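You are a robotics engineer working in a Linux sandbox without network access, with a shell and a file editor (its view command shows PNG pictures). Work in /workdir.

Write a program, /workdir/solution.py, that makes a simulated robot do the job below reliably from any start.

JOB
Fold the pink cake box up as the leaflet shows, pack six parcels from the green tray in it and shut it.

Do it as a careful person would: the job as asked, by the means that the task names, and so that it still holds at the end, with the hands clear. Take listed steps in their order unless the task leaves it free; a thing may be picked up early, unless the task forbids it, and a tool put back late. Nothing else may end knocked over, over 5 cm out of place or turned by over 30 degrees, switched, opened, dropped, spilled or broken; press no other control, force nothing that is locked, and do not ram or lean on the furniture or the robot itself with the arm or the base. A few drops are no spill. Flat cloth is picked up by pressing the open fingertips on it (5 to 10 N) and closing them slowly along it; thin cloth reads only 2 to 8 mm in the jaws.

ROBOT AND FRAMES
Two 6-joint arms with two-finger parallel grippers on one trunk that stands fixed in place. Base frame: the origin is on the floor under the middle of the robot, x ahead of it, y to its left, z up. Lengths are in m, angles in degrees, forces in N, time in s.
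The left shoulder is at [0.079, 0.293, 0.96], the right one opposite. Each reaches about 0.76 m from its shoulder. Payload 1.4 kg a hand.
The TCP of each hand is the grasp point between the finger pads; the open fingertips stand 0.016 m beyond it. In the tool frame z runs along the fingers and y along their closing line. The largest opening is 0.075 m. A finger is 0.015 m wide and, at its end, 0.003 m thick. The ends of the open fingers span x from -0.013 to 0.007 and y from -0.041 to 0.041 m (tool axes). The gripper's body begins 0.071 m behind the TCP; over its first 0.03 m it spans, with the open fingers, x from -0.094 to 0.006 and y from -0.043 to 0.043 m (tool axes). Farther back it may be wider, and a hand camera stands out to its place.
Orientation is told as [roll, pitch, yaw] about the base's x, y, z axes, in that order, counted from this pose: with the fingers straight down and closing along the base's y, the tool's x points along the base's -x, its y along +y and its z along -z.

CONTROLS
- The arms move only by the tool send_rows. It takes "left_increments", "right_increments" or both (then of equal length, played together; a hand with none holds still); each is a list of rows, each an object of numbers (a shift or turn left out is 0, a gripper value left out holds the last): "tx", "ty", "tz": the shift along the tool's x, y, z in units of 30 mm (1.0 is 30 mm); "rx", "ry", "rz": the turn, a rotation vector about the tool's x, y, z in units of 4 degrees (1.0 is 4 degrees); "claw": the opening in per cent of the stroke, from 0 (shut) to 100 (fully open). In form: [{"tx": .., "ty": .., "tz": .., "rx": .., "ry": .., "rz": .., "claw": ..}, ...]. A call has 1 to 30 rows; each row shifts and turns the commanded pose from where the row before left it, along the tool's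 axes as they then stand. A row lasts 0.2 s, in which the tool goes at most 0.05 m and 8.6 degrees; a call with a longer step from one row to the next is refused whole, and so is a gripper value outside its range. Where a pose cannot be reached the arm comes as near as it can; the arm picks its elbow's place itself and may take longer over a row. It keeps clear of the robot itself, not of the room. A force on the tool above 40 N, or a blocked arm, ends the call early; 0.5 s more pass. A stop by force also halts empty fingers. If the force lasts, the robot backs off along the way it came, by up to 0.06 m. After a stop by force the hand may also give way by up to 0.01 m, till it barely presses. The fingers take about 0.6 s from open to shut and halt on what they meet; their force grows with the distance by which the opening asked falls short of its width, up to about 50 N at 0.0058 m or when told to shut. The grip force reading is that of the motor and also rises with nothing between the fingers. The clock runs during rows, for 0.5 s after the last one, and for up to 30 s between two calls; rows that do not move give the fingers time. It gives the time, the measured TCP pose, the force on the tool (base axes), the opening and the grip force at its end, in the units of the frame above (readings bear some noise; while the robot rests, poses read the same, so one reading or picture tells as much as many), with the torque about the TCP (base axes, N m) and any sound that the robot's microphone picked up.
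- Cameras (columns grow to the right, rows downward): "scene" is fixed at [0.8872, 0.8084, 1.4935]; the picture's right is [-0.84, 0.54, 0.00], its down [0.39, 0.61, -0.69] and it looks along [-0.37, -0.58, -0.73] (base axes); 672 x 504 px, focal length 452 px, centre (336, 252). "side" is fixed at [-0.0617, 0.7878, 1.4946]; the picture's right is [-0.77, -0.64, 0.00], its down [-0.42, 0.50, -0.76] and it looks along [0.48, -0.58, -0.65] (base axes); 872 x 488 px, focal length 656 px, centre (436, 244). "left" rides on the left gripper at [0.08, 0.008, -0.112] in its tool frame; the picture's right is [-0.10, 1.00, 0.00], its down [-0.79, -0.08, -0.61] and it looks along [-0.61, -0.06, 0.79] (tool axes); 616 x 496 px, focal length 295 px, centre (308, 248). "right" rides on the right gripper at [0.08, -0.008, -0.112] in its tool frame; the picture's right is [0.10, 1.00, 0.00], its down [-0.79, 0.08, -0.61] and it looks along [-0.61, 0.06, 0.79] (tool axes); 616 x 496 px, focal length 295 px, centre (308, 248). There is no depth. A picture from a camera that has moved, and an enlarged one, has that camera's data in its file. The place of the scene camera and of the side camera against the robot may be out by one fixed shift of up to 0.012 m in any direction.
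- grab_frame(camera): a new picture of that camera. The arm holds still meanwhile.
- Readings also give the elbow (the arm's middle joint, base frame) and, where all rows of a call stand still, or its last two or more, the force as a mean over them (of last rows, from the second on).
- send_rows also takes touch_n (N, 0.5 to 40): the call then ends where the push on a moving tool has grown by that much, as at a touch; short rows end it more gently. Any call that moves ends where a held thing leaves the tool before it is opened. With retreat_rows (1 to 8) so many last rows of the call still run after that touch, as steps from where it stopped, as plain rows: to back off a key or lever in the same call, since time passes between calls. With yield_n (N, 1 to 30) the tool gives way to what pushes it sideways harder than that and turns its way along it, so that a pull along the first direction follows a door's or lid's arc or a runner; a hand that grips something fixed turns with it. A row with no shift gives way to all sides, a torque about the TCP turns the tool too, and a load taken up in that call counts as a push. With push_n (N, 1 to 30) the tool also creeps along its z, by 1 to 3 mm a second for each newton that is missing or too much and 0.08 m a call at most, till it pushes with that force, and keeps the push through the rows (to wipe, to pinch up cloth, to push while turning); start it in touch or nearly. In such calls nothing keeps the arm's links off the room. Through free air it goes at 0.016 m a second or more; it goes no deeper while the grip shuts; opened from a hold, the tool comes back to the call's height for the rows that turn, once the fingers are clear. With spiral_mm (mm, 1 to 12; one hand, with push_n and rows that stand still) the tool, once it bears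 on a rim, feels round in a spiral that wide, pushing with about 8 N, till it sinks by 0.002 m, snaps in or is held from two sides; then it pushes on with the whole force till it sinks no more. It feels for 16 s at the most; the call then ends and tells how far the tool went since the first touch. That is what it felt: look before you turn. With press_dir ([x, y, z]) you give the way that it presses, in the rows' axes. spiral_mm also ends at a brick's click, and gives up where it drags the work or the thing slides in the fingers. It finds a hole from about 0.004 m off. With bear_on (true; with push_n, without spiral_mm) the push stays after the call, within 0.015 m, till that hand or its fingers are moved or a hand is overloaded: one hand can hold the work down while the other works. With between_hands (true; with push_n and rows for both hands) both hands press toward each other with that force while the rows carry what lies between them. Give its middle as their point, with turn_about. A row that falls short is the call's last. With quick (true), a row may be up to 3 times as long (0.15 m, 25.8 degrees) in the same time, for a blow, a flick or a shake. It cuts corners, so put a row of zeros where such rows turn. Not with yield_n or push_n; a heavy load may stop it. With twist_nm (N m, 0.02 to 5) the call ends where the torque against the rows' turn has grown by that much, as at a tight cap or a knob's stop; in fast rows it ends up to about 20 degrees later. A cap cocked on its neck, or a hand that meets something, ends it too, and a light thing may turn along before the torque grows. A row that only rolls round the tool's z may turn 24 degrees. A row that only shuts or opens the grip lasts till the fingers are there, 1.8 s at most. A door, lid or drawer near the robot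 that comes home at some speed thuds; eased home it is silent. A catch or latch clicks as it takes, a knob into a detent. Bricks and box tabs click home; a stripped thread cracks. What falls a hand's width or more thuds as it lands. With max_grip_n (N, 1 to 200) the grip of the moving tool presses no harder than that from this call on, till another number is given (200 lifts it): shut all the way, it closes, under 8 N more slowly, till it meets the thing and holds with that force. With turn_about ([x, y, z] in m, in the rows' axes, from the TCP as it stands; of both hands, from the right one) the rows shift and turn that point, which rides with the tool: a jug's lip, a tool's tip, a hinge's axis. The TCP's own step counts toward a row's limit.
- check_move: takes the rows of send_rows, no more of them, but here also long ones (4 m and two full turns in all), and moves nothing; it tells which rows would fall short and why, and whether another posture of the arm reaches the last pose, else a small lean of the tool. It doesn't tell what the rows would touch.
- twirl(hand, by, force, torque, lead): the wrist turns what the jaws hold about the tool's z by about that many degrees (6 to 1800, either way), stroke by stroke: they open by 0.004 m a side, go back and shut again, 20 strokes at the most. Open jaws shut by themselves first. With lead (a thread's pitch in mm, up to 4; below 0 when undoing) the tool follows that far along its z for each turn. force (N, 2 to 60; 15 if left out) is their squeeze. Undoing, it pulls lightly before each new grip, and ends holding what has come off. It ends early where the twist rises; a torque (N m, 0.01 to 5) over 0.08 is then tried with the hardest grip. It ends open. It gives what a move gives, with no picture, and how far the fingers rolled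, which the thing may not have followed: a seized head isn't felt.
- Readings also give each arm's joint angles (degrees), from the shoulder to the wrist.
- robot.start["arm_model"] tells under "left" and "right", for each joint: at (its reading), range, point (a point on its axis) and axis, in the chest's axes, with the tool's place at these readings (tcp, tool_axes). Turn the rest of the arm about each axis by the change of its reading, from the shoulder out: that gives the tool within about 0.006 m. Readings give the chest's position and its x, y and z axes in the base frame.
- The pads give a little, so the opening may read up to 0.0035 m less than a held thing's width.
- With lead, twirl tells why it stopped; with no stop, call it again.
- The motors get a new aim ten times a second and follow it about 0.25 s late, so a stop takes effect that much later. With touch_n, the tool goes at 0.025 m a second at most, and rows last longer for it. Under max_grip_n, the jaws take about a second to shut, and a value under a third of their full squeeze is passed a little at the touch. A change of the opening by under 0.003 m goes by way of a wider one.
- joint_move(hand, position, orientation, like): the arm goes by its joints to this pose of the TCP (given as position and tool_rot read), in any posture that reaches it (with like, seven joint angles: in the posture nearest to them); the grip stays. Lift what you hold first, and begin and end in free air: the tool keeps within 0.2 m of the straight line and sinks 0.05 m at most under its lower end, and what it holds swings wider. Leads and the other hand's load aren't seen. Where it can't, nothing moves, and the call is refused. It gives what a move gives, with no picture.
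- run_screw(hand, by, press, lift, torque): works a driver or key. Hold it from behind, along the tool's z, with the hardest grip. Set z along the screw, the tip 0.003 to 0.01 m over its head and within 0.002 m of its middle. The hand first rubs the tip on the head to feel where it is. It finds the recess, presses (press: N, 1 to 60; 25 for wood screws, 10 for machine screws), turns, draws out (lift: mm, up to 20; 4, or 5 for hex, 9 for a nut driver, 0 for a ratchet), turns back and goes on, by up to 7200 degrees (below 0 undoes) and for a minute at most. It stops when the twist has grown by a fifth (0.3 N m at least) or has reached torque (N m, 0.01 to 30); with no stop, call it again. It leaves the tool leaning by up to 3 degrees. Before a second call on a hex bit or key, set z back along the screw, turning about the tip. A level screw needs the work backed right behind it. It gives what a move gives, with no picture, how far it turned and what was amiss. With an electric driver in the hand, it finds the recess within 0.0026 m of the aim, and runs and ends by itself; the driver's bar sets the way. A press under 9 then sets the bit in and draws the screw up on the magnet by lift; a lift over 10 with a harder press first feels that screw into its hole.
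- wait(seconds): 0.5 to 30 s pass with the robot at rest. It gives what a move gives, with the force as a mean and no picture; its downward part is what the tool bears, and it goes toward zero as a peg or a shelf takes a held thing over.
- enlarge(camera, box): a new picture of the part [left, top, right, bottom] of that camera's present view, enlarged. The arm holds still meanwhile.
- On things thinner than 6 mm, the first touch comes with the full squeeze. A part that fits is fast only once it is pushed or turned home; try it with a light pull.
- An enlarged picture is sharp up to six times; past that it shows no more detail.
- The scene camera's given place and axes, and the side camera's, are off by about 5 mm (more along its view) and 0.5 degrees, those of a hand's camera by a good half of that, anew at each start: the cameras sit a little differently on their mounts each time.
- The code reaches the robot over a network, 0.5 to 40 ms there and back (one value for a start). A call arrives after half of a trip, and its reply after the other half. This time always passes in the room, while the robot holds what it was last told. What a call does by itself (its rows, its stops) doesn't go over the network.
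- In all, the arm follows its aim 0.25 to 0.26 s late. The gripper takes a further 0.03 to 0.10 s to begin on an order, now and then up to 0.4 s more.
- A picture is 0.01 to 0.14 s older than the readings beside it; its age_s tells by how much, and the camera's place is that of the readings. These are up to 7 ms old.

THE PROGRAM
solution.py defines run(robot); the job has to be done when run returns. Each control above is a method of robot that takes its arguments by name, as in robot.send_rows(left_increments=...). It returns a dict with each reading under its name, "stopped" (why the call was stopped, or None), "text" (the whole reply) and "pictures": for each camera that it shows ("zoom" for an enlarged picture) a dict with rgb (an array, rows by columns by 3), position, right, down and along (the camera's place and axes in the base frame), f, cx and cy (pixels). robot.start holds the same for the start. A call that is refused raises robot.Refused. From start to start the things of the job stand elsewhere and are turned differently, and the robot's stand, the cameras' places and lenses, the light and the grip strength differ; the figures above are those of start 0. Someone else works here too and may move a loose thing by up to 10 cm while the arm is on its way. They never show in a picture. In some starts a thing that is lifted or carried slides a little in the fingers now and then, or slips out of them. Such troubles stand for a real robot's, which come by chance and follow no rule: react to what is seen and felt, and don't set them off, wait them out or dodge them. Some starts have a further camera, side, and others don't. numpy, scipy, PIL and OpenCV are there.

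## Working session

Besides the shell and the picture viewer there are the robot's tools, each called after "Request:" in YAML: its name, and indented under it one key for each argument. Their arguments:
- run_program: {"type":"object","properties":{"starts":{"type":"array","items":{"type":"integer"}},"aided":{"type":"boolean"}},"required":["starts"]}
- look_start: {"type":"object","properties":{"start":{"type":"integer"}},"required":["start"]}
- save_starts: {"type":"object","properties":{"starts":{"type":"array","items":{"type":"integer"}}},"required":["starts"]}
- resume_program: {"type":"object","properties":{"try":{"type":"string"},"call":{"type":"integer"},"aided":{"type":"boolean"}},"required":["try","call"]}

Start 0 reads:
time: 0.0
left_position: [0.3595, 0.1678, 0.9341]
left_tool_rot: [0.3, -0.6, -0.6]
left_ft_force: [-0.5, 0.0, 0.4]
left_moment: [0.04, 0.03, -0.03]
left_grip_width: 0.075
left_finger_force: 0.0
left_joint angles: [21.3, 21.3, 0.0, 89.5, 68.7, 90.5, 20.7]
left_elbow: [0.168, 0.2581, 1.2061]
right_position: [0.2599, -0.4608, 0.9731]
right_tool_rot: [-0.2, 0.5, -0.6]
right_ft_force: [-0.1, 0.5, 0.1]
right_moment: [-0.01, -0.03, 0.0]
right_grip_width: 0.075
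right_finger_force: 0.1
right_joint angles: [-33.2, 4.7, 0.0, 101.3, 74.3, 90.5, -32.6]
right_elbow: [0.095, -0.3231, 1.2231]
chest position: [0.0001, 0.0001, 0.96]
chest axes: [[1.0, 0.0, 0.0], [0.0, 1.0, 0.0], [0.0, 0.0, 1.0]]
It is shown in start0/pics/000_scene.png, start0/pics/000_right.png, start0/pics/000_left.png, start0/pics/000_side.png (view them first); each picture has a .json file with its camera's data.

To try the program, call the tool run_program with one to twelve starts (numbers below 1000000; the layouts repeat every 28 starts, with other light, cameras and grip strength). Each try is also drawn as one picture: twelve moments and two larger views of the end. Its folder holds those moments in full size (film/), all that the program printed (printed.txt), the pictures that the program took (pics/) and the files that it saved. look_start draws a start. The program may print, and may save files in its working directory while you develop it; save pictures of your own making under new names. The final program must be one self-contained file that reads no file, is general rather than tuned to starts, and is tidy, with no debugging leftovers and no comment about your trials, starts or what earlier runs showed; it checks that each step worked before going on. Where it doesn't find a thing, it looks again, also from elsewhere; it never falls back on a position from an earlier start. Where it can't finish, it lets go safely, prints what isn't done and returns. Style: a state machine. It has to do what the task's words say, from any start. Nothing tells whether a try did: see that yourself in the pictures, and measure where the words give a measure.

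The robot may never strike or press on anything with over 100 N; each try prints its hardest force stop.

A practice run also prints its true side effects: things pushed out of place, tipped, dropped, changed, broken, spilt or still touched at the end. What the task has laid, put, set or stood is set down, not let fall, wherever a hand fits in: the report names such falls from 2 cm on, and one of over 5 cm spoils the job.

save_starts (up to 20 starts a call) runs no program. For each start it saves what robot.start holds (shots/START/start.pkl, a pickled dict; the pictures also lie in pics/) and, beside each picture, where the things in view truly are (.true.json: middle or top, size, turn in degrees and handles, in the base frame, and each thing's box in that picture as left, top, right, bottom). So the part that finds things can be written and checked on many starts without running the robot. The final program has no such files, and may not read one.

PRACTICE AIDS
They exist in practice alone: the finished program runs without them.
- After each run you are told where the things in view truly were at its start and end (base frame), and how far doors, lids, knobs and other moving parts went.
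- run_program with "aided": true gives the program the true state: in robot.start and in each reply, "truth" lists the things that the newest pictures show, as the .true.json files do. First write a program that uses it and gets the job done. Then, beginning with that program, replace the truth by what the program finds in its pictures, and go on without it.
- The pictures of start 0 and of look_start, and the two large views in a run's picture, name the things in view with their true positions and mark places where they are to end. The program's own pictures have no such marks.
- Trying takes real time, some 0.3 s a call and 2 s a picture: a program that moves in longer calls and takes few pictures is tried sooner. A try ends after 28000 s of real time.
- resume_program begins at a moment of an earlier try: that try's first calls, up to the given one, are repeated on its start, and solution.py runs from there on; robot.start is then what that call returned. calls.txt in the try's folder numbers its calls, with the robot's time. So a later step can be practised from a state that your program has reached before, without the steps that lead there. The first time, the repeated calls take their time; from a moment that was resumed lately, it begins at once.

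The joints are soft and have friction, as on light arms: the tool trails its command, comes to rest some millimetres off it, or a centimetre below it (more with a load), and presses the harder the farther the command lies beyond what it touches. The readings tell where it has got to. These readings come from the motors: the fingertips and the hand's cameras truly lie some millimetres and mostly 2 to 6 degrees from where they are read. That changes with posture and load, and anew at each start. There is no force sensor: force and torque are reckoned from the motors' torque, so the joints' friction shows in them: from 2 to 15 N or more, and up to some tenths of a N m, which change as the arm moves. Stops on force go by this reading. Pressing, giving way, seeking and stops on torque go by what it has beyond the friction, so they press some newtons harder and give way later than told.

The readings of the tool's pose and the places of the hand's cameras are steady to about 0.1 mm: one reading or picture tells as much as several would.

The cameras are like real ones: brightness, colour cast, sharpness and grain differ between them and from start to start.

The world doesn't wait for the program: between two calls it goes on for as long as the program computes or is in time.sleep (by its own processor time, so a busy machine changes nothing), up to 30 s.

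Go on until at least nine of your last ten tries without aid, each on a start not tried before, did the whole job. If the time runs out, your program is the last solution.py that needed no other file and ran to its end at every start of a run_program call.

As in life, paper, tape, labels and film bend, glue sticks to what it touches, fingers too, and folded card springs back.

```bash
cd /workdir; ls -laR . | head -50; nproc; free -g; python3 -V; cat start0/pics/*.json
```

```text
.:
total 16
drwxr-xr-x  4 agent agent 4096 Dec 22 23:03 .
drwxr-xr-x 22 root  root  4096 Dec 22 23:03 ..
drwxr-xr-x  2 agent agent 4096 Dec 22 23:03 pics
drwxr-xr-x  3 agent agent 4096 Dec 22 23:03 start0

./pics:
total 8
drwxr-xr-x 2 agent agent 4096 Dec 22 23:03 .
drwxr-xr-x 4 agent agent 4096 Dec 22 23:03 ..

./start0:
total 12
drwxr-xr-x 3 agent agent 4096 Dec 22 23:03 .
drwxr-xr-x 4 agent agent 4096 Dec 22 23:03 ..
drwxr-xr-x 2 agent agent 4096 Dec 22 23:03 pics

./start0/pics:
total 1944
drwxr-xr-x 2 agent agent   4096 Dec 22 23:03 .
drwxr-xr-x 3 agent agent   4096 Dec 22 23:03 ..
-rw-r--r-- 1 agent agent    198 Jan  1  1970 000_left.json
-rw-r--r-- 1 agent agent 363183 Jan  1  1970 000_left.png
-rw-r--r-- 1 agent agent    199 Jan  1  1970 000_right.json
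-rw-r--r-- 1 agent agent 438202 Jan  1  1970 000_right.png
-rw-r--r-- 1 agent agent    198 Jan  1  1970 000_scene.json
-rw-r--r-- 1 agent agent 513787 Jan  1  1970 000_scene.png
-rw-r--r-- 1 agent agent    199 Jan  1  1970 000_side.json
-rw-r--r-- 1 agent agent 646319 Jan  1  1970 000_side.png
2
               total        used        free      shared  buff/cache   available
Mem:               3           0           3           0           0           3
Swap:              0           0           0
Python 3.13.15
{"position": [0.2785, 0.1759, 1.0447], "right": [0.1089, 0.994, 0.0068], "down": [0.7796, -0.0896, 0.6199], "along": [0.6168, -0.0623, -0.7847], "f": 294.8, "cx": 308.0, "cy": 248.0, "age_s": 0.054}{"position": [0.1799, -0.467, 1.0857], "right": [-0.0868, 0.9962, -0.0028], "down": [0.7933, 0.0708, 0.6047], "along": [0.6026, 0.0502, -0.7964], "f": 294.8, "cx": 308.0, "cy": 248.0, "age_s": 0.038}{"position": [0.8872, 0.8084, 1.4935], "right": [-0.8436, 0.5369, 0.0], "down": [0.3906, 0.6137, -0.6862], "along": [-0.3684, -0.5789, -0.7274], "f": 452.3, "cx": 336.0, "cy": 252.0, "age_s": 0.074}{"position": [-0.0617, 0.7878, 1.4946], "right": [-0.7706, -0.6373, 0.0], "down": [-0.4169, 0.5041, -0.7563], "along": [0.482, -0.5828, -0.6542], "f": 656.2, "cx": 436.0, "cy": 244.0, "age_s": 0.074}
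```

View /workdir/start0/pics/000_scene.png

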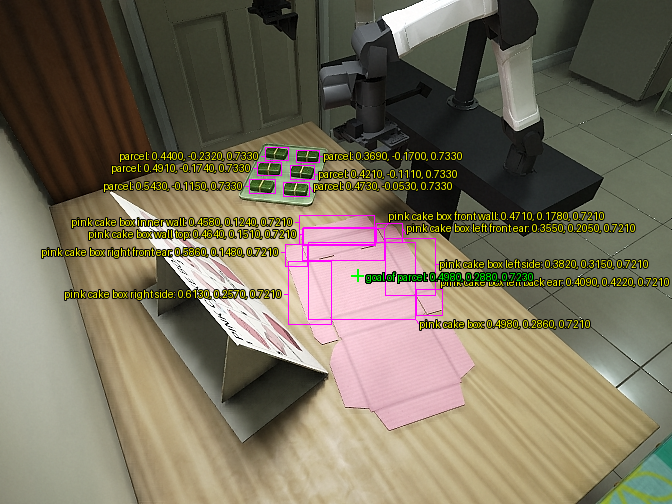

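View /workdir/start0/pics/000_right.png

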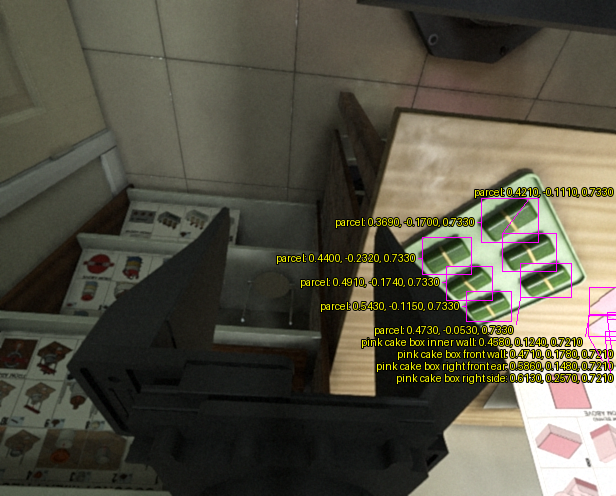

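View /workdir/start0/pics/000_left.png

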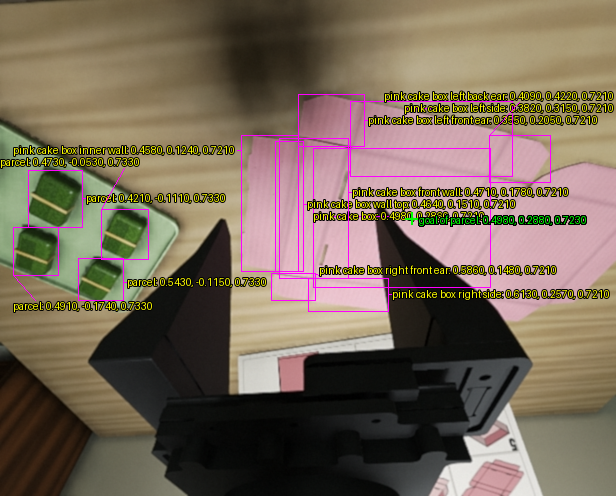

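View /workdir/start0/pics/000_side.png

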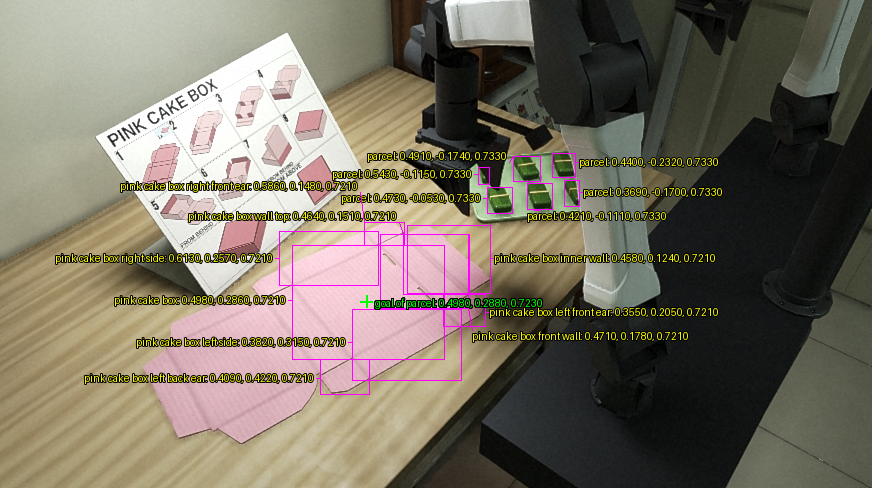

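Request:
save_starts:
  starts: [0,1,2,3,4,5,6,7,8,9,10,11,12,13]

```text
shots/0: start.pkl, pics/000_scene.true.json, pics/000_right.true.json, pics/000_left.true.json, pics/000_side.true.json
shots/1: start.pkl, pics/000_scene.true.json, pics/000_right.true.json, pics/000_left.true.json, pics/000_side.true.json
shots/2: start.pkl, pics/000_scene.true.json, pics/000_right.true.json, pics/000_left.true.json, pics/000_side.true.json
shots/3: start.pkl, pics/000_scene.true.json, pics/000_right.true.json, pics/000_left.true.json, pics/000_side.true.json
shots/4: start.pkl, pics/000_scene.true.json, pics/000_right.true.json, pics/000_left.true.json, pics/000_side.true.json
shots/5: start.pkl, pics/000_scene.true.json, pics/000_right.true.json, pics/000_left.true.json, pics/000_side.true.json
shots/6: start.pkl, pics/000_scene.true.json, pics/000_right.true.json, pics/000_left.true.json, pics/000_side.true.json
shots/7: start.pkl, pics/000_scene.true.json, pics/000_right.true.json, pics/000_left.true.json, pics/000_side.true.json
shots/8: start.pkl, pics/000_scene.true.json, pics/000_right.true.json, pics/000_left.true.json, pics/000_side.true.json
shots/9: start.pkl, pics/000_scene.true.json, pics/000_right.true.json, pics/000_left.true.json, pics/000_side.true.json
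shots/10: start.pkl, pics/000_scene.true.json, pics/000_right.true.json, pics/000_left.true.json, pics/000_side.true.json
shots/11: start.pkl, pics/000_scene.true.json, pics/000_right.true.json, pics/000_left.true.json, pics/000_side.true.json
shots/12: start.pkl, pics/000_scene.true.json, pics/000_right.true.json, pics/000_left.true.json, pics/000_side.true.json
shots/13: start.pkl, pics/000_scene.true.json, pics/000_right.true.json, pics/000_left.true.json, pics/000_side.true.json
```

Request:
save_starts:
  starts: [14,15,16,17,18,19,20,21,22,23,24,25,26,27]

```text
shots/14: start.pkl, pics/000_scene.true.json, pics/000_right.true.json, pics/000_left.true.json, pics/000_side.true.json
shots/15: start.pkl, pics/000_scene.true.json, pics/000_right.true.json, pics/000_left.true.json, pics/000_side.true.json
shots/16: start.pkl, pics/000_scene.true.json, pics/000_right.true.json, pics/000_left.true.json, pics/000_side.true.json
shots/17: start.pkl, pics/000_scene.true.json, pics/000_right.true.json, pics/000_left.true.json, pics/000_side.true.json
shots/18: start.pkl, pics/000_scene.true.json, pics/000_right.true.json, pics/000_left.true.json, pics/000_side.true.json
shots/19: start.pkl, pics/000_scene.true.json, pics/000_right.true.json, pics/000_left.true.json, pics/000_side.true.json
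shots/20: start.pkl, pics/000_scene.true.json, pics/000_right.true.json, pics/000_left.true.json, pics/000_side.true.json
shots/21: start.pkl, pics/000_scene.true.json, pics/000_right.true.json, pics/000_left.true.json, pics/000_side.true.json
shots/22: start.pkl, pics/000_scene.true.json, pics/000_right.true.json, pics/000_left.true.json, pics/000_side.true.json
shots/23: start.pkl, pics/000_scene.true.json, pics/000_right.true.json, pics/000_left.true.json, pics/000_side.true.json
shots/24: start.pkl, pics/000_scene.true.json, pics/000_right.true.json, pics/000_left.true.json, pics/000_side.true.json
shots/25: start.pkl, pics/000_scene.true.json, pics/000_right.true.json, pics/000_left.true.json, pics/000_side.true.json
shots/26: start.pkl, pics/000_scene.true.json, pics/000_right.true.json, pics/000_left.true.json, pics/000_side.true.json
shots/27: start.pkl, pics/000_scene.true.json, pics/000_right.true.json, pics/000_left.true.json, pics/000_side.true.json
```

```bash
cd /workdir; ls shots/0 shots/0/pics; python3 -c "
import json
d=json.load(open('shots/0/pics/000_scene.true.json'))
for t in (d if isinstance(d,list) else d.items()): print(t)
import pickle
s=pickle.load(open('shots/0/start.pkl','rb'))
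for k,v in s.items():
    if k!='pictures': print(k,':',v)
    else: print({a:{c:(d.shape if hasattr(d,'shape') and d.ndim==3 else d) for c,d in b.items()} for a,b in v.items()})
"
```

```text
shots/0:
pics
start.pkl

shots/0/pics:
000_left.json
000_left.png
000_left.true.json
000_right.json
000_right.png
000_right.true.json
000_scene.json
000_scene.png
000_scene.true.json
000_side.json
000_side.png
000_side.true.json
('time_s', 0.0)
('things', [{'name': 'pink cake box', 'centre': [0.498, 0.286, 0.721], 'size': [0.189, 0.173, 0.003], 'yaw': -14.0, 'tilt': 0, 'foot_top_z': [0.72, 0.723], 'box': [308, 242, 415, 319]}, {'name': 'parcel', 'centre': [0.421, -0.111, 0.733], 'size': [0.064, 0.036, 0.019], 'yaw': -44.0, 'tilt': 0, 'foot_top_z': [0.724, 0.743], 'box': [290, 165, 314, 179]}, {'name': 'pink cake box inside', 'top': [0.498, 0.288, 0.723], 'size': [0.162, 0.136], 'yaw': -14.0}, {'name': 'parcel', 'centre': [0.491, -0.174, 0.733], 'size': [0.064, 0.036, 0.019], 'yaw': -37.0, 'tilt': 0, 'foot_top_z': [0.724, 0.743], 'box': [257, 162, 281, 175]}, {'name': 'parcel', 'centre': [0.44, -0.232, 0.733], 'size': [0.064, 0.036, 0.019], 'yaw': -46.0, 'tilt': 0, 'foot_top_z': [0.724, 0.743], 'box': [265, 147, 288, 160]}, {'name': 'parcel', 'centre': [0.543, -0.115, 0.733], 'size': [0.064, 0.036, 0.019], 'yaw': -45.0, 'tilt': 0, 'foot_top_z': [0.724, 0.743], 'box': [249, 179, 275, 193]}, {'name': 'parcel', 'centre': [0.473, -0.053, 0.733], 'size': [0.064, 0.036, 0.019], 'yaw': -40.0, 'tilt': 0, 'foot_top_z': [0.724, 0.743], 'box': [283, 182, 309, 196]}, {'name': 'parcel', 'centre': [0.369, -0.17, 0.733], 'size': [0.064, 0.036, 0.019], 'yaw': -39.0, 'tilt': 0, 'foot_top_z': [0.724, 0.743], 'box': [296, 150, 319, 162]}, {'name': 'pink cake box left front ear', 'centre': [0.355, 0.205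, 0.721], 'handles': [[0.359, 0.181, 0.721]], 'moves': 'turns', 'axis': [-0.97, 0.24, 0.0], 'pivot': [0.361, 0.234, 0.721], 'now': -0.0, 'shut_open': [90.0, 0.0], 'box': [376, 223, 402, 242]}, {'name': 'pink cake box wall top', 'centre': [0.464, 0.151, 0.721], 'moves': 'turns', 'axis': [-0.97, 0.24, 0.0], 'pivot': [0.465, 0.154, 0.721], 'now': -0.0, 'shut_open': [90.0, 0.0], 'box': [303, 227, 375, 245]}, {'name': 'pink cake box inner wall', 'centre': [0.458, 0.124, 0.721], 'handles': [[0.454, 0.109, 0.721]], 'moves': 'turns', 'axis': [-0.97, 0.24, 0.0], 'pivot': [0.463, 0.148, 0.721], 'now': -0.0, 'shut_open': [90.0, 0.0], 'box': [299, 215, 374, 244]}, {'name': 'pink cake box front wall', 'centre': [0.471, 0.178, 0.721], 'moves': 'turns', 'axis': [-0.97, 0.24, 0.0], 'pivot': [0.477, 0.202, 0.721], 'now': -0.0, 'shut_open': [90.0, 0.0], 'box': [302, 228, 384, 260]}, {'name': 'pink cake box left side', 'centre': [0.382, 0.315, 0.721], 'moves': 'turns', 'axis': [0.24, 0.97, 0.0], 'pivot': [0.406, 0.309, 0.721], 'now': 0.0, 'shut_open': [90.0, 0.0], 'box': [385, 238, 435, 295]}, {'name': 'pink cake box right front ear', 'centre': [0.586, 0.148, 0.721], 'handles': [[0.577, 0.127, 0.721]], 'moves': 'turns', 'axis': [-0.97, 0.24, 0.0], 'pivot': [0.594, 0.176, 0.721], 'now': -0.0, 'shut_open': [90.0, 0.0], 'box': [285, 244, 307, 266]}, {'name': 'pink cake box left back ear', 'centre': [0.409, 0.422, 0.721], 'handles': [[0.424, 0.44, 0.721]], 'moves': 'turns', 'axis': [0.97, -0.24, 0.0], 'pivot': [0.402, 0.395, 0.721], 'now': 0.0, 'shut_open': [90.0, 0.0], 'box': [416, 289, 442, 315]}, {'name': 'pink cake box right side', 'centre': [0.613, 0.257, 0.721], 'moves': 'turns', 'axis': [-0.24, -0.97, 0.0], 'pivot': [0.589, 0.263, 0.721], 'now': 0.0, 'shut_open': [90.0, 0.0], 'box': [288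, 261, 331, 324]}])
stopped : None
text : time: 0.0
left_position: [0.3595, 0.1678, 0.9341]
left_tool_rot: [0.3, -0.6, -0.6]
left_ft_force: [-0.5, 0.0, 0.4]
left_moment: [0.04, 0.03, -0.03]
left_grip_width: 0.075
left_finger_force: 0.0
left_joint angles: [21.3, 21.3, 0.0, 89.5, 68.7, 90.5, 20.7]
left_elbow: [0.168, 0.2581, 1.2061]
right_position: [0.2599, -0.4608, 0.9731]
right_tool_rot: [-0.2, 0.5, -0.6]
right_ft_force: [-0.1, 0.5, 0.1]
right_moment: [-0.01, -0.03, 0.0]
right_grip_width: 0.075
right_finger_force: 0.1
right_joint angles: [-33.2, 4.7, 0.0, 101.3, 74.3, 90.5, -32.6]
right_elbow: [0.095, -0.3231, 1.2231]
chest position: [0.0001, 0.0001, 0.96]
chest axes: [[1.0, 0.0, 0.0], [0.0, 1.0, 0.0], [0.0, 0.0, 1.0]]
time : 0.0
left_position : [0.3595, 0.1678, 0.9341]
left_tool_rot : [0.3, -0.6, -0.6]
left_ft_force : [-0.5, 0.0, 0.4]
left_moment : [0.04, 0.03, -0.03]
left_grip_width : 0.075
left_finger_force : 0.0
left_joint angles : [21.3, 21.3, 0.0, 89.5, 68.7, 90.5, 20.7]
left_elbow : [0.168, 0.2581, 1.2061]
right_position : [0.2599, -0.4608, 0.9731]
right_tool_rot : [-0.2, 0.5, -0.6]
right_ft_force : [-0.1, 0.5, 0.1]
right_moment : [-0.01, -0.03, 0.0]
right_grip_width : 0.075
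right_finger_force : 0.1
right_joint angles : [-33.2, 4.7, 0.0, 101.3, 74.3, 90.5, -32.6]
right_elbow : [0.095, -0.3231, 1.2231]
chest position : [0.0001, 0.0001, 0.96]
chest axes : [[1.0, 0.0, 0.0], [0.0, 1.0, 0.0], [0.0, 0.0, 1.0]]
{'scene': {'position': array([0.8872, 0.8084, 1.4935]), 'right': array([-0.8436,  0.5369,  0.    ]), 'down': array([ 0.3906,  0.6137, -0.6862]), 'along': array([-0.3684, -0.5789, -0.7274]), 'f': 452.3, 'cx': 336.0, 'cy': 252.0, 'age_s': 0.074, 'rgb': (504, 672, 3)}, 'right': {'position': array([ 0.1799, -0.467 ,  1.0857]), 'right': array([-0.0868,  0.9962, -0.0028]), 'down': array([0.7933, 0.0708, 0.6047]), 'along': array([ 0.6026,  0.0502, -0.7964]), 'f': 294.8, 'cx': 308.0, 'cy': 248.0, 'age_s': 0.038, 'rgb': (496, 616, 3)}, 'left': {'position': array([0.2785, 0.1759, 1.0447]), 'right': array([0.1089, 0.994 , 0.0068]), 'down': array([ 0.7796, -0.0896,  0.6199]), 'along': array([ 0.6168, -0.0623, -0.7847]), 'f': 294.8, 'cx': 308.0, 'cy': 248.0, 'age_s': 0.054, 'rgb': (496, 616, 3)}, 'side': {'position': array([-0.0617,  0.7878,  1.4946]), 'right': array([-0.7706, -0.6373,  0.    ]), 'down': array([-0.4169,  0.5041, -0.7563]), 'along': array([ 0.482 , -0.5828, -0.6542]), 'f': 656.2, 'cx': 436.0, 'cy': 244.0, 'age_s': 0.074, 'rgb': (488, 872, 3)}}
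arm_model : {'left': {'at': [21.31, 21.35, 0.0, 89.54, 68.67, 90.47, 20.68], 'range': [[-148.0, 173.0], [-88.0, 118.0], [0.0, 0.0], [2.0, 175.0], [-88.0, 88.0], [2.0, 178.0], [-118.0, 118.0]], 'point': [[0.06, 0.3, -0.0409], [0.0786, 0.2927, 0.0], [0.0786, 0.2927, 0.0], [0.1681, 0.2578, 0.2459], [0.4013, 0.1668, 0.2146], [0.4387, 0.1523, 0.1409], [0.4022, 0.1668, 0.1053]], 'axis': [[0.0, 0.0, -1.0], [0.3635, 0.9316, 0.0], [0.0, 0.0, 0.0], [0.3635, 0.9316, 0.0], [0.3635, 0.9316, 0.0], [0.9316, -0.3635, 0.0078], [-0.0102, -0.0049, 0.9999]], 'slides': [False, False, False, False, False, False, False], 'tcp': [0.3596, 0.1679, -0.0261], 'tool_axes': [[-0.9999, 0.0111, -0.0102], [0.011, 0.9999, 0.005], [0.0102, 0.0049, -0.9999]]}, 'right': {'at': [-33.23, 4.68, 0.0, 101.33, 74.29, 90.48, -32.64], 'range': [[-148.0, 173.0], [-88.0, 118.0], [0.0, 0.0], [2.0, 175.0], [-88.0, 88.0], [2.0, 178.0], [-118.0, 118.0]], 'point': [[0.06, -0.3, -0.0409], [0.0767, -0.3109, 0.0], [0.0767, -0.3109, 0.0], [0.0948, -0.3227, 0.2631], [0.3056, -0.4609, 0.2532], [0.3383, -0.4823, 0.179], [0.3049, -0.4608, 0.1439]], 'axis': [[0.0, 0.0, 1.0], [0.548, 0.8365, 0.0], [0.0, 0.0, 0.0], [0.548, 0.8365, 0.0], [0.548, 0.8365, 0.0], [-0.8365, 0.548, 0.0052], [-0.0089, -0.0041, -1.0]], 'slides': [False, False, False, False, False, False, False], 'tcp': [0.2598, -0.4609, 0.0133], 'tool_axes': [[-0.9999, 0.0104, 0.0089], [0.0103, 0.9999, -0.0042], [-0.0089, -0.0041, -1.0]]}}
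```

```bash
cd /workdir; cat > sheet.py <<'E'
import pickle,sys,cv2,numpy as np
def ld(i): return pickle.load(open(f'shots/{i}/start.pkl','rb'))
for k in range(0,28,12):
    ims=[]
    for i in range(k,k+12):
        if i<28:
            im=cv2.resize(ld(i)['pictures']['scene']['rgb'],(500,375),interpolation=cv2.INTER_AREA)
            cv2.putText(im,str(i),(5,25),0,1,(255,255,0),2)
        else: im=np.zeros((375,500,3),np.uint8)
        ims.append(im)
    m=np.vstack([np.hstack(ims[r*4:r*4+4]) for r in range(3)])
    cv2.imwrite(f'pics/sheet{k}.png',m[...,::-1])
E
python3 sheet.py
python3 - <<'E'
import json,glob,pickle
for i in range(28):
    th={}
    par=[]
    for f in glob.glob(f'shots/{i}/pics/*.true.json'):
        for t in json.load(open(f))['things']:
            if t['name']=='parcel':
                if t['centre'] not in [p['centre'] for p in par]: par.append(t)
            else: th[t['name']]=t
    s=pickle.load(open(f'shots/{i}/start.pkl','rb'))
    b=th['pink cake box']
    import numpy as np
    print(i,b['centre'],b['size'],b['yaw'],len(par),np.mean([p['centre'] for p in par],0).round(3),par[0]['size'],[p['yaw'] for p in par],list(s['pictures']),s['chest position'], [n for n in th if 'pink' not in n])
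E
```

```text
0 [0.498, 0.286, 0.721] [0.189, 0.173, 0.003] -14.0 6 [ 0.456 -0.143  0.733] [0.064, 0.036, 0.019] [-44.0, -37.0, -46.0, -45.0, -40.0, -39.0] ['scene', 'right', 'left', 'side'] [0.0001, 0.0001, 0.96] []
1 [0.459, 0.176, 0.721] [0.189, 0.173, 0.003] -11.0 6 [ 0.442 -0.198  0.733] [0.064, 0.036, 0.019] [-142.0, -151.0, -145.0, -144.0, -150.0, -149.0] ['scene', 'right', 'left', 'side'] [-0.0001, 0.0001, 0.9599] ['green tray']
2 [0.454, 0.184, 0.721] [0.189, 0.173, 0.003] -11.0 6 [ 0.42  -0.148  0.733] [0.064, 0.036, 0.019] [-112.0, -110.0, -103.0, -111.0, -106.0, -105.0] ['scene', 'right', 'left', 'side'] [-0.0001, 0.0, 0.9602] ['green tray']
3 [0.398, 0.195, 0.721] [0.189, 0.173, 0.003] 12.0 6 [ 0.412 -0.173  0.733] [0.064, 0.036, 0.019] [111.0, 112.0, 105.0, 107.0, 106.0, 114.0] ['scene', 'right', 'left', 'side'] [0.0, -0.0001, 0.9601] ['green tray']
4 [0.453, 0.014, 0.721] [0.189, 0.173, 0.003] -5.0 6 [ 0.463 -0.299  0.733] [0.064, 0.036, 0.019] [95.0, 94.0, 93.0, 100.0, 102.0, 99.0] ['scene', 'right', 'left', 'side'] [-0.0, 0.0, 0.9602] []
5 [0.504, 0.245, 0.721] [0.189, 0.173, 0.003] 14.0 6 [ 0.519 -0.115  0.733] [0.064, 0.036, 0.019] [-20.0, -11.0, -18.0, -13.0, -14.0, -19.0] ['scene', 'right', 'left', 'side'] [0.0, -0.0, 0.9599] ['green tray']
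6 [0.482, 0.17, 0.721] [0.189, 0.173, 0.003] -11.0 6 [ 0.363 -0.282  0.733] [0.064, 0.036, 0.019] [-24.0, -23.0, -15.0, -18.0, -17.0, -22.0] ['scene', 'right', 'left', 'side'] [-0.0, -0.0, 0.96] ['green tray']
7 [0.383, 0.287, 0.721] [0.189, 0.173, 0.003] 20.0 6 [ 0.446 -0.054  0.733] [0.064, 0.036, 0.019] [84.0, 85.0, 87.0, 79.0, 78.0, 80.0] ['scene', 'right', 'left', 'side'] [0.0001, -0.0, 0.9599] []
8 [0.491, 0.158, 0.721] [0.189, 0.173, 0.003] 8.0 6 [ 0.556 -0.243  0.733] [0.064, 0.036, 0.019] [70.0, 71.0, 79.0, 72.0, 76.0, 77.0] ['scene', 'right', 'left', 'side'] [-0.0001, -0.0, 0.96] []
9 [0.481, 0.121, 0.721] [0.189, 0.173, 0.003] 20.0 6 [ 0.542 -0.286  0.733] [0.064, 0.036, 0.019] [170.0, 166.0, 171.0, 173.0, 164.0, 165.0] ['scene', 'right', 'left', 'side'] [-0.0, -0.0, 0.9599] []
10 [0.439, 0.249, 0.721] [0.189, 0.173, 0.003] 8.0 6 [ 0.499 -0.169  0.733] [0.064, 0.036, 0.019] [42.0, 47.0, 48.0, 43.0, 41.0, 50.0] ['scene', 'right', 'left', 'side'] [-0.0002, 0.0, 0.96] []
11 [0.465, 0.177, 0.721] [0.189, 0.173, 0.003] 7.0 6 [ 0.442 -0.221  0.733] [0.064, 0.036, 0.019] [-178.0, 175.0, -179.0, -176.0, 176.0, 177.0] ['scene', 'right', 'left', 'side'] [0.0, -0.0002, 0.9599] ['green tray']
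12 [0.479, 0.197, 0.721] [0.189, 0.173, 0.003] 22.0 6 [ 0.48  -0.211  0.733] [0.064, 0.036, 0.019] [-45.0, -44.0, -51.0, -49.0, -50.0, -42.0] ['scene', 'right', 'left', 'side'] [0.0001, 0.0002, 0.9599] ['green tray']
13 [0.495, 0.188, 0.721] [0.189, 0.173, 0.003] 33.0 6 [ 0.571 -0.188  0.733] [0.064, 0.036, 0.019] [17.0, 25.0, 22.0, 23.0, 18.0, 16.0] ['scene', 'right', 'left', 'side'] [0.0001, 0.0003, 0.9598] []
14 [0.518, 0.198, 0.721] [0.189, 0.173, 0.003] 15.0 6 [ 0.454 -0.165  0.733] [0.064, 0.036, 0.019] [103.0, 107.0, 108.0, 110.0, 102.0, 101.0] ['scene', 'right', 'left', 'side'] [0.0, 0.0, 0.9601] []
15 [0.492, 0.197, 0.721] [0.189, 0.173, 0.003] 3.0 6 [ 0.415 -0.198  0.733] [0.064, 0.036, 0.019] [122.0, 116.0, 124.0, 115.0, 117.0, 121.0] ['scene', 'right', 'left', 'side'] [0.0001, -0.0, 0.9602] ['green tray']
16 [0.401, 0.187, 0.721] [0.189, 0.173, 0.003] -23.0 6 [ 0.464 -0.208  0.733] [0.064, 0.036, 0.019] [-137.0, -136.0, -134.0, -141.0, -143.0, -142.0] ['scene', 'right', 'left', 'side'] [0.0001, 0.0, 0.9599] ['green tray']
17 [0.433, 0.171, 0.721] [0.189, 0.173, 0.003] 10.0 6 [ 0.477 -0.205  0.733] [0.064, 0.036, 0.019] [53.0, 52.0, 61.0, 54.0, 59.0, 58.0] ['scene', 'right', 'left', 'side'] [-0.0001, -0.0001, 0.96] ['green tray']
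18 [0.433, 0.112, 0.721] [0.189, 0.173, 0.003] 5.0 6 [ 0.4   -0.268  0.733] [0.064, 0.036, 0.019] [89.0, 82.0, 84.0, 91.0, 88.0, 83.0] ['scene', 'right', 'left', 'side'] [-0.0, 0.0, 0.9601] ['green tray']
19 [0.469, 0.139, 0.721] [0.189, 0.173, 0.003] -3.0 6 [ 0.52  -0.257  0.733] [0.064, 0.036, 0.019] [36.0, 37.0, 42.0, 41.0, 35.0, 44.0] ['scene', 'right', 'left', 'side'] [0.0001, -0.0001, 0.96] ['green tray']
20 [0.45, 0.181, 0.721] [0.189, 0.173, 0.003] 6.0 6 [ 0.45  -0.196  0.733] [0.064, 0.036, 0.019] [-132.0, -124.0, -133.0, -131.0, -127.0, -126.0] ['scene', 'right', 'left', 'side'] [-0.0, 0.0001, 0.9598] ['green tray']
21 [0.451, 0.208, 0.721] [0.189, 0.173, 0.003] -28.0 6 [ 0.466 -0.154  0.733] [0.064, 0.036, 0.019] [85.0, 76.0, 78.0, 77.0, 83.0, 82.0] ['scene', 'right', 'left', 'side'] [-0.0, 0.0, 0.96] []
22 [0.524, 0.177, 0.721] [0.189, 0.173, 0.003] -20.0 6 [ 0.493 -0.2    0.733] [0.064, 0.036, 0.019] [25.0, 24.0, 26.0, 30.0, 33.0, 31.0] ['scene', 'right', 'left', 'side'] [0.0002, -0.0001, 0.96] []
23 [0.549, 0.25, 0.721] [0.189, 0.173, 0.003] 37.0 6 [ 0.622 -0.097  0.733] [0.064, 0.036, 0.019] [-82.0, -85.0, -89.0, -84.0, -91.0, -90.0] ['scene', 'right', 'left', 'side'] [-0.0001, -0.0001, 0.96] ['green tray']
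24 [0.459, 0.185, 0.721] [0.189, 0.173, 0.003] -6.0 6 [ 0.493 -0.247  0.733] [0.064, 0.036, 0.019] [38.0, 33.0, 32.0, 37.0, 40.0, 31.0] ['scene', 'right', 'left', 'side'] [0.0002, 0.0001, 0.9599] ['green tray']
25 [0.396, 0.288, 0.721] [0.189, 0.173, 0.003] 9.0 6 [ 0.331 -0.074  0.733] [0.064, 0.036, 0.019] [0.0, 3.0, 1.0, -5.0, -4.0, -6.0] ['scene', 'right', 'left', 'side'] [0.0001, -0.0002, 0.9599] []
26 [0.505, 0.315, 0.721] [0.189, 0.173, 0.003] -27.0 6 [ 0.468 -0.081  0.733] [0.064, 0.036, 0.019] [173.0, 172.0, 166.0, 167.0, 168.0, 175.0] ['scene', 'right', 'left', 'side'] [-0.0, 0.0, 0.9598] []
27 [0.436, 0.223, 0.721] [0.189, 0.173, 0.003] 6.0 6 [ 0.471 -0.169  0.733] [0.064, 0.036, 0.019] [-153.0, -162.0, -160.0, -156.0, -161.0, -155.0] ['scene', 'right', 'left', 'side'] [-0.0001, 0.0, 0.9601] ['green tray']
```

View /workdir/pics/sheet0.png

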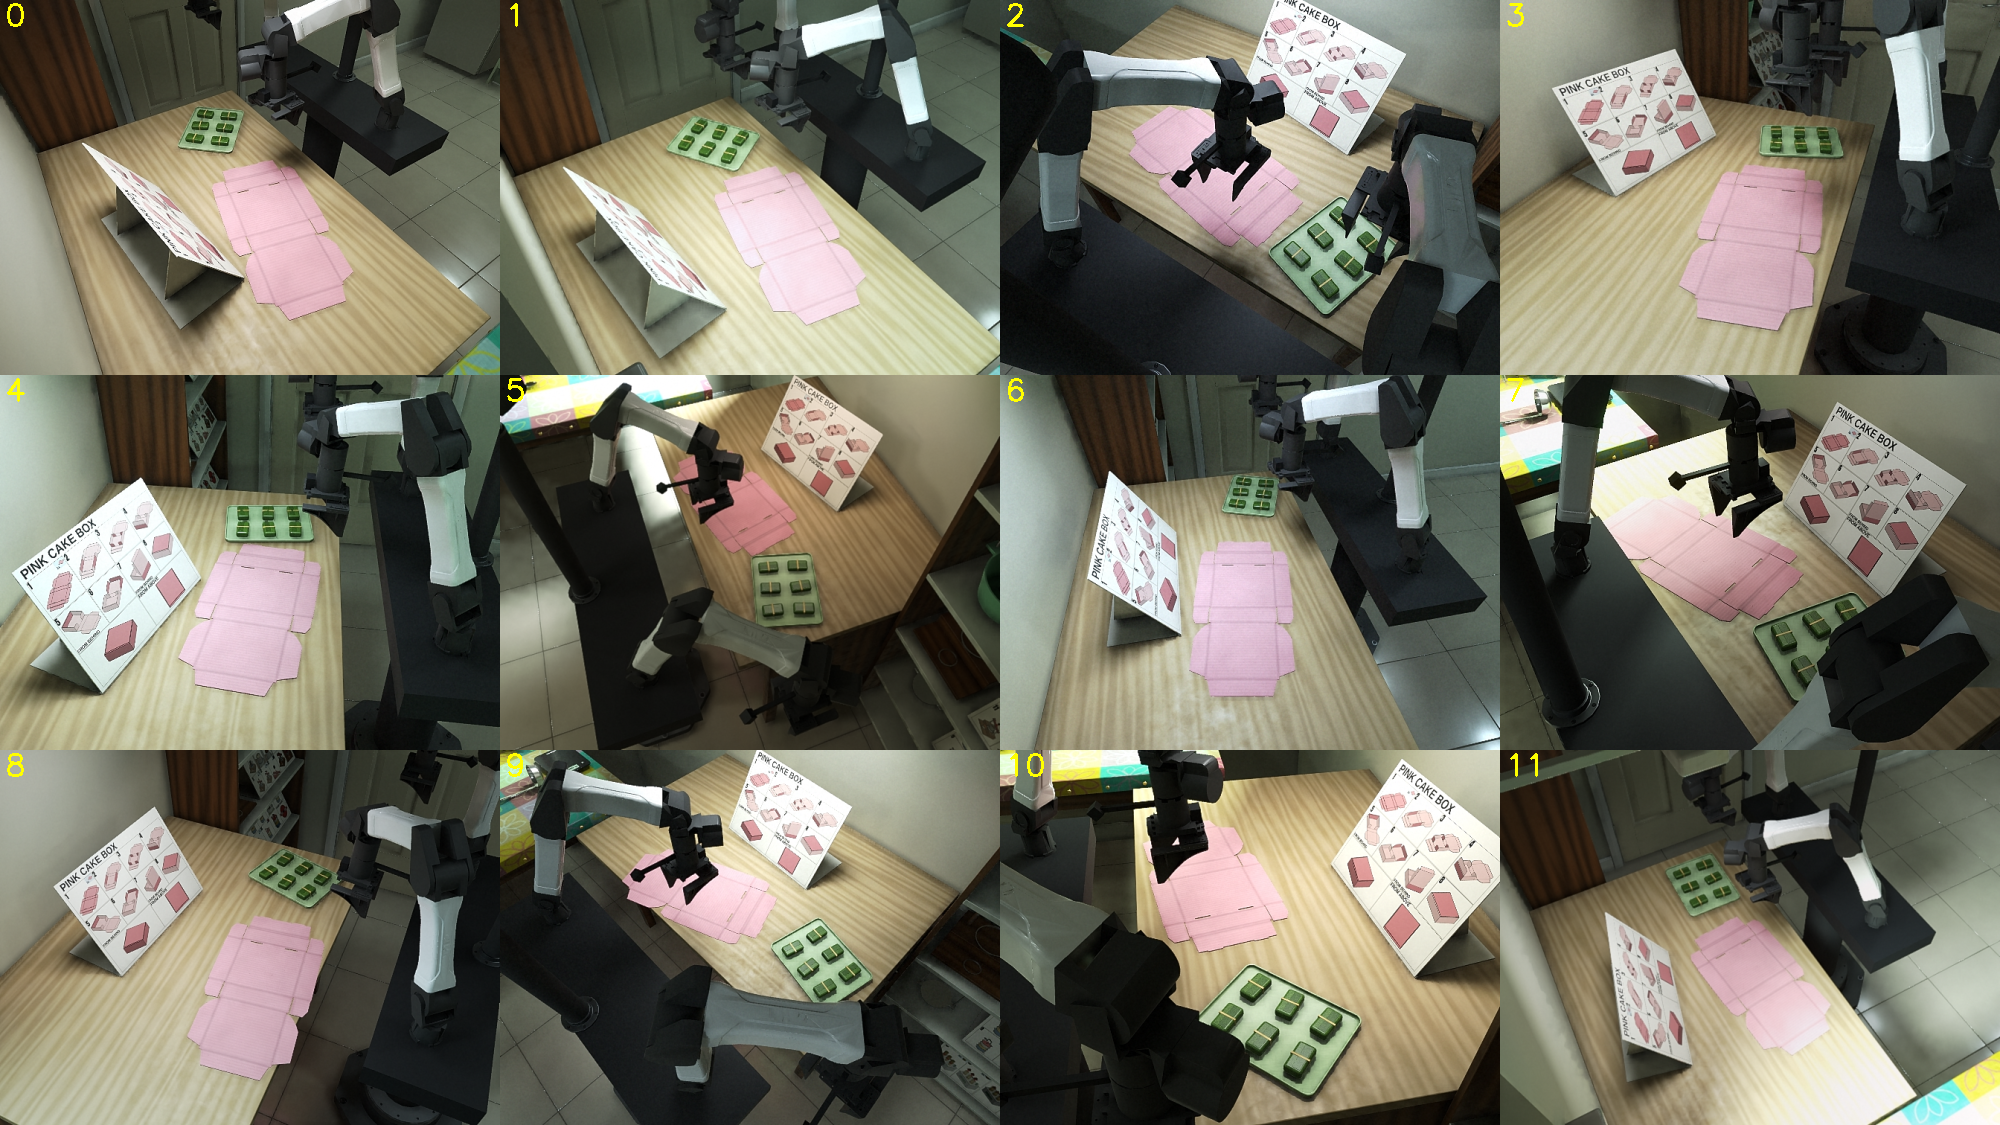

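View /workdir/pics/sheet12.png

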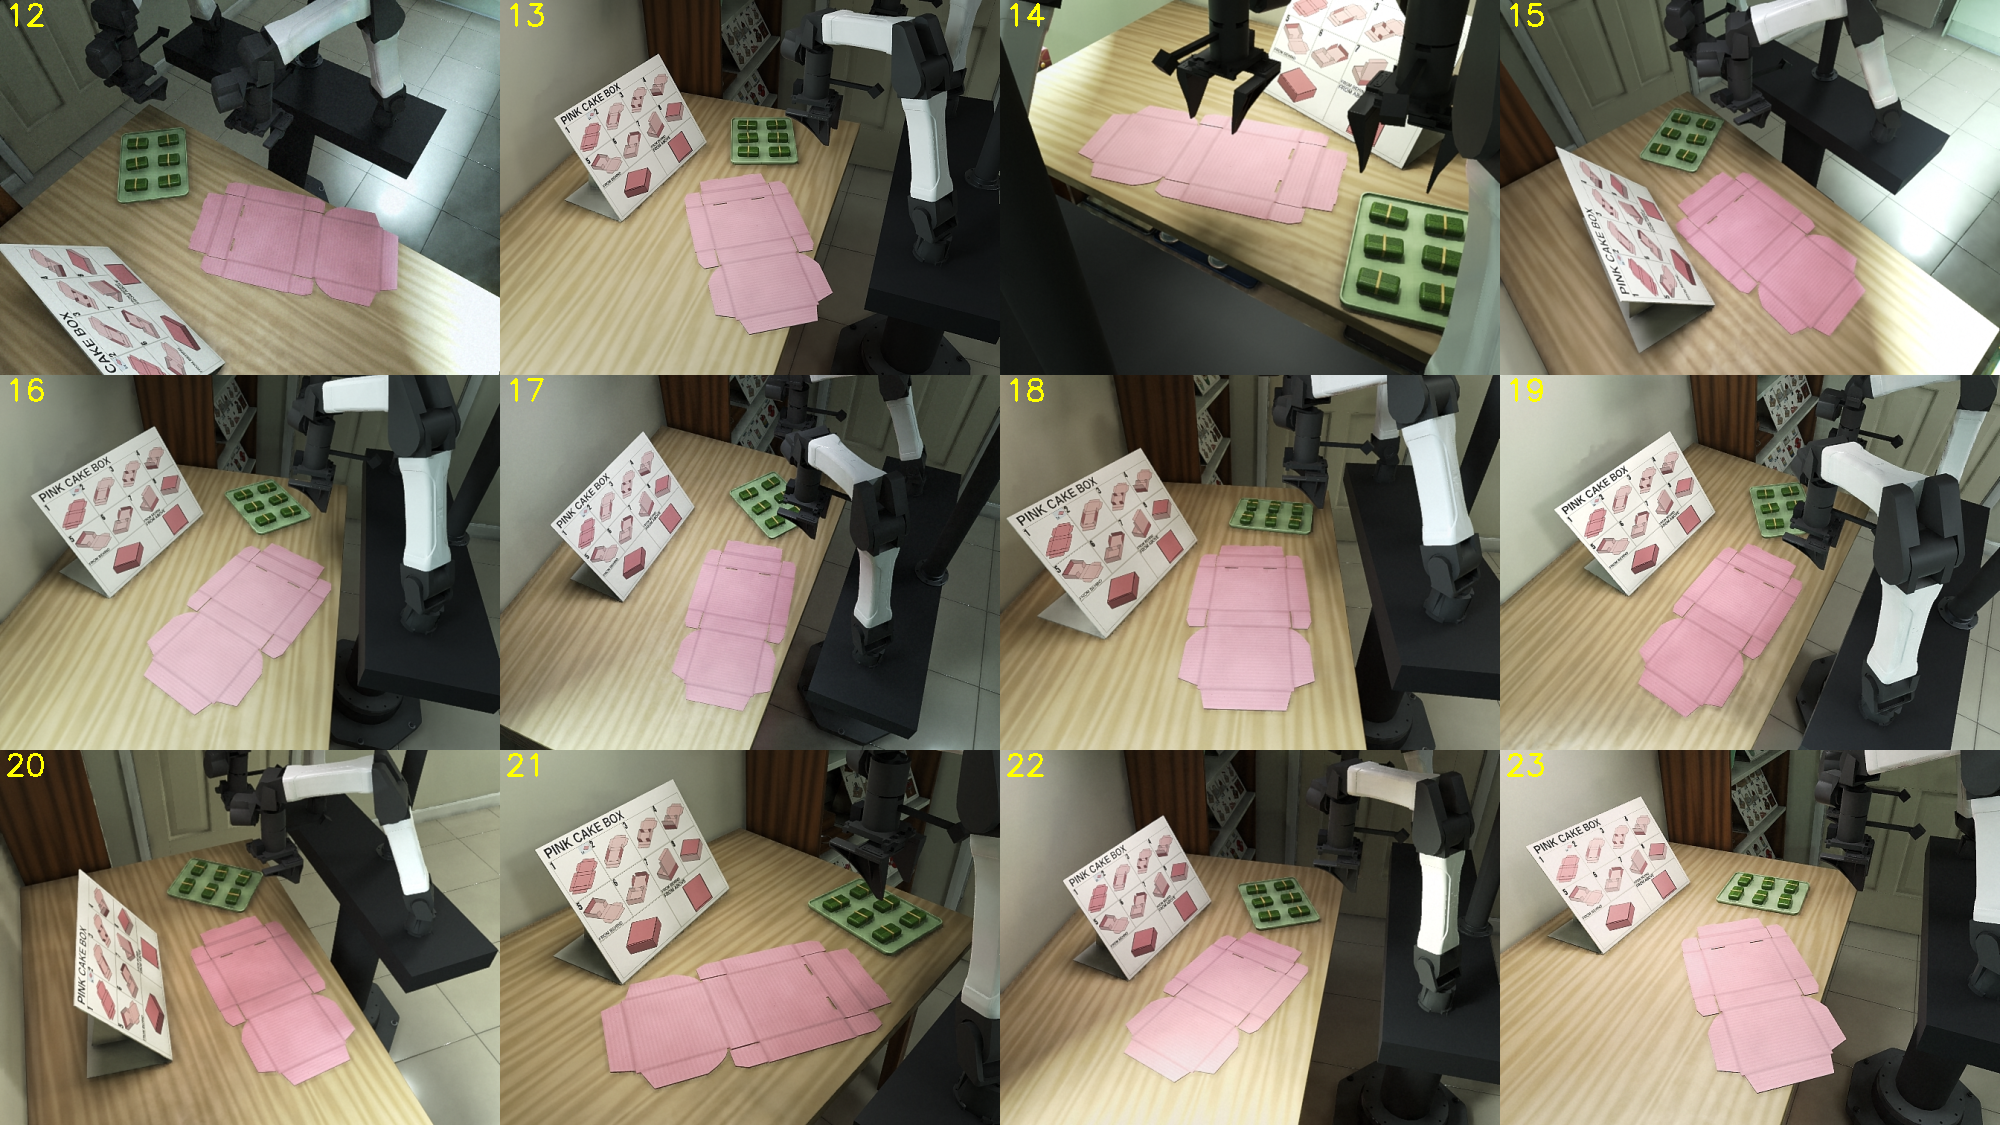

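```bash
cd /workdir; cat > solution.py <<'E'
import numpy as np
from PIL import Image
def run(robot):
    n=0
    for box in ([40,110,310,330],[60,160,200,260],[150,125,290,225],[80,220,220,320],[170,180,310,280],[130,240,540,460],[130,290,330,460],[340,240,540,400]):
        r=robot.enlarge(camera='scene',box=box)
        Image.fromarray(r['pictures']['zoom']['rgb']).save(f'z{n}.png'); n+=1
        print(r['text'][:300] if n==1 else '', r['pictures']['zoom']['rgb'].shape)
    print(robot.start.get('truth'))
    print([a for a in dir(robot)])
E
```

```text
(no output)
```

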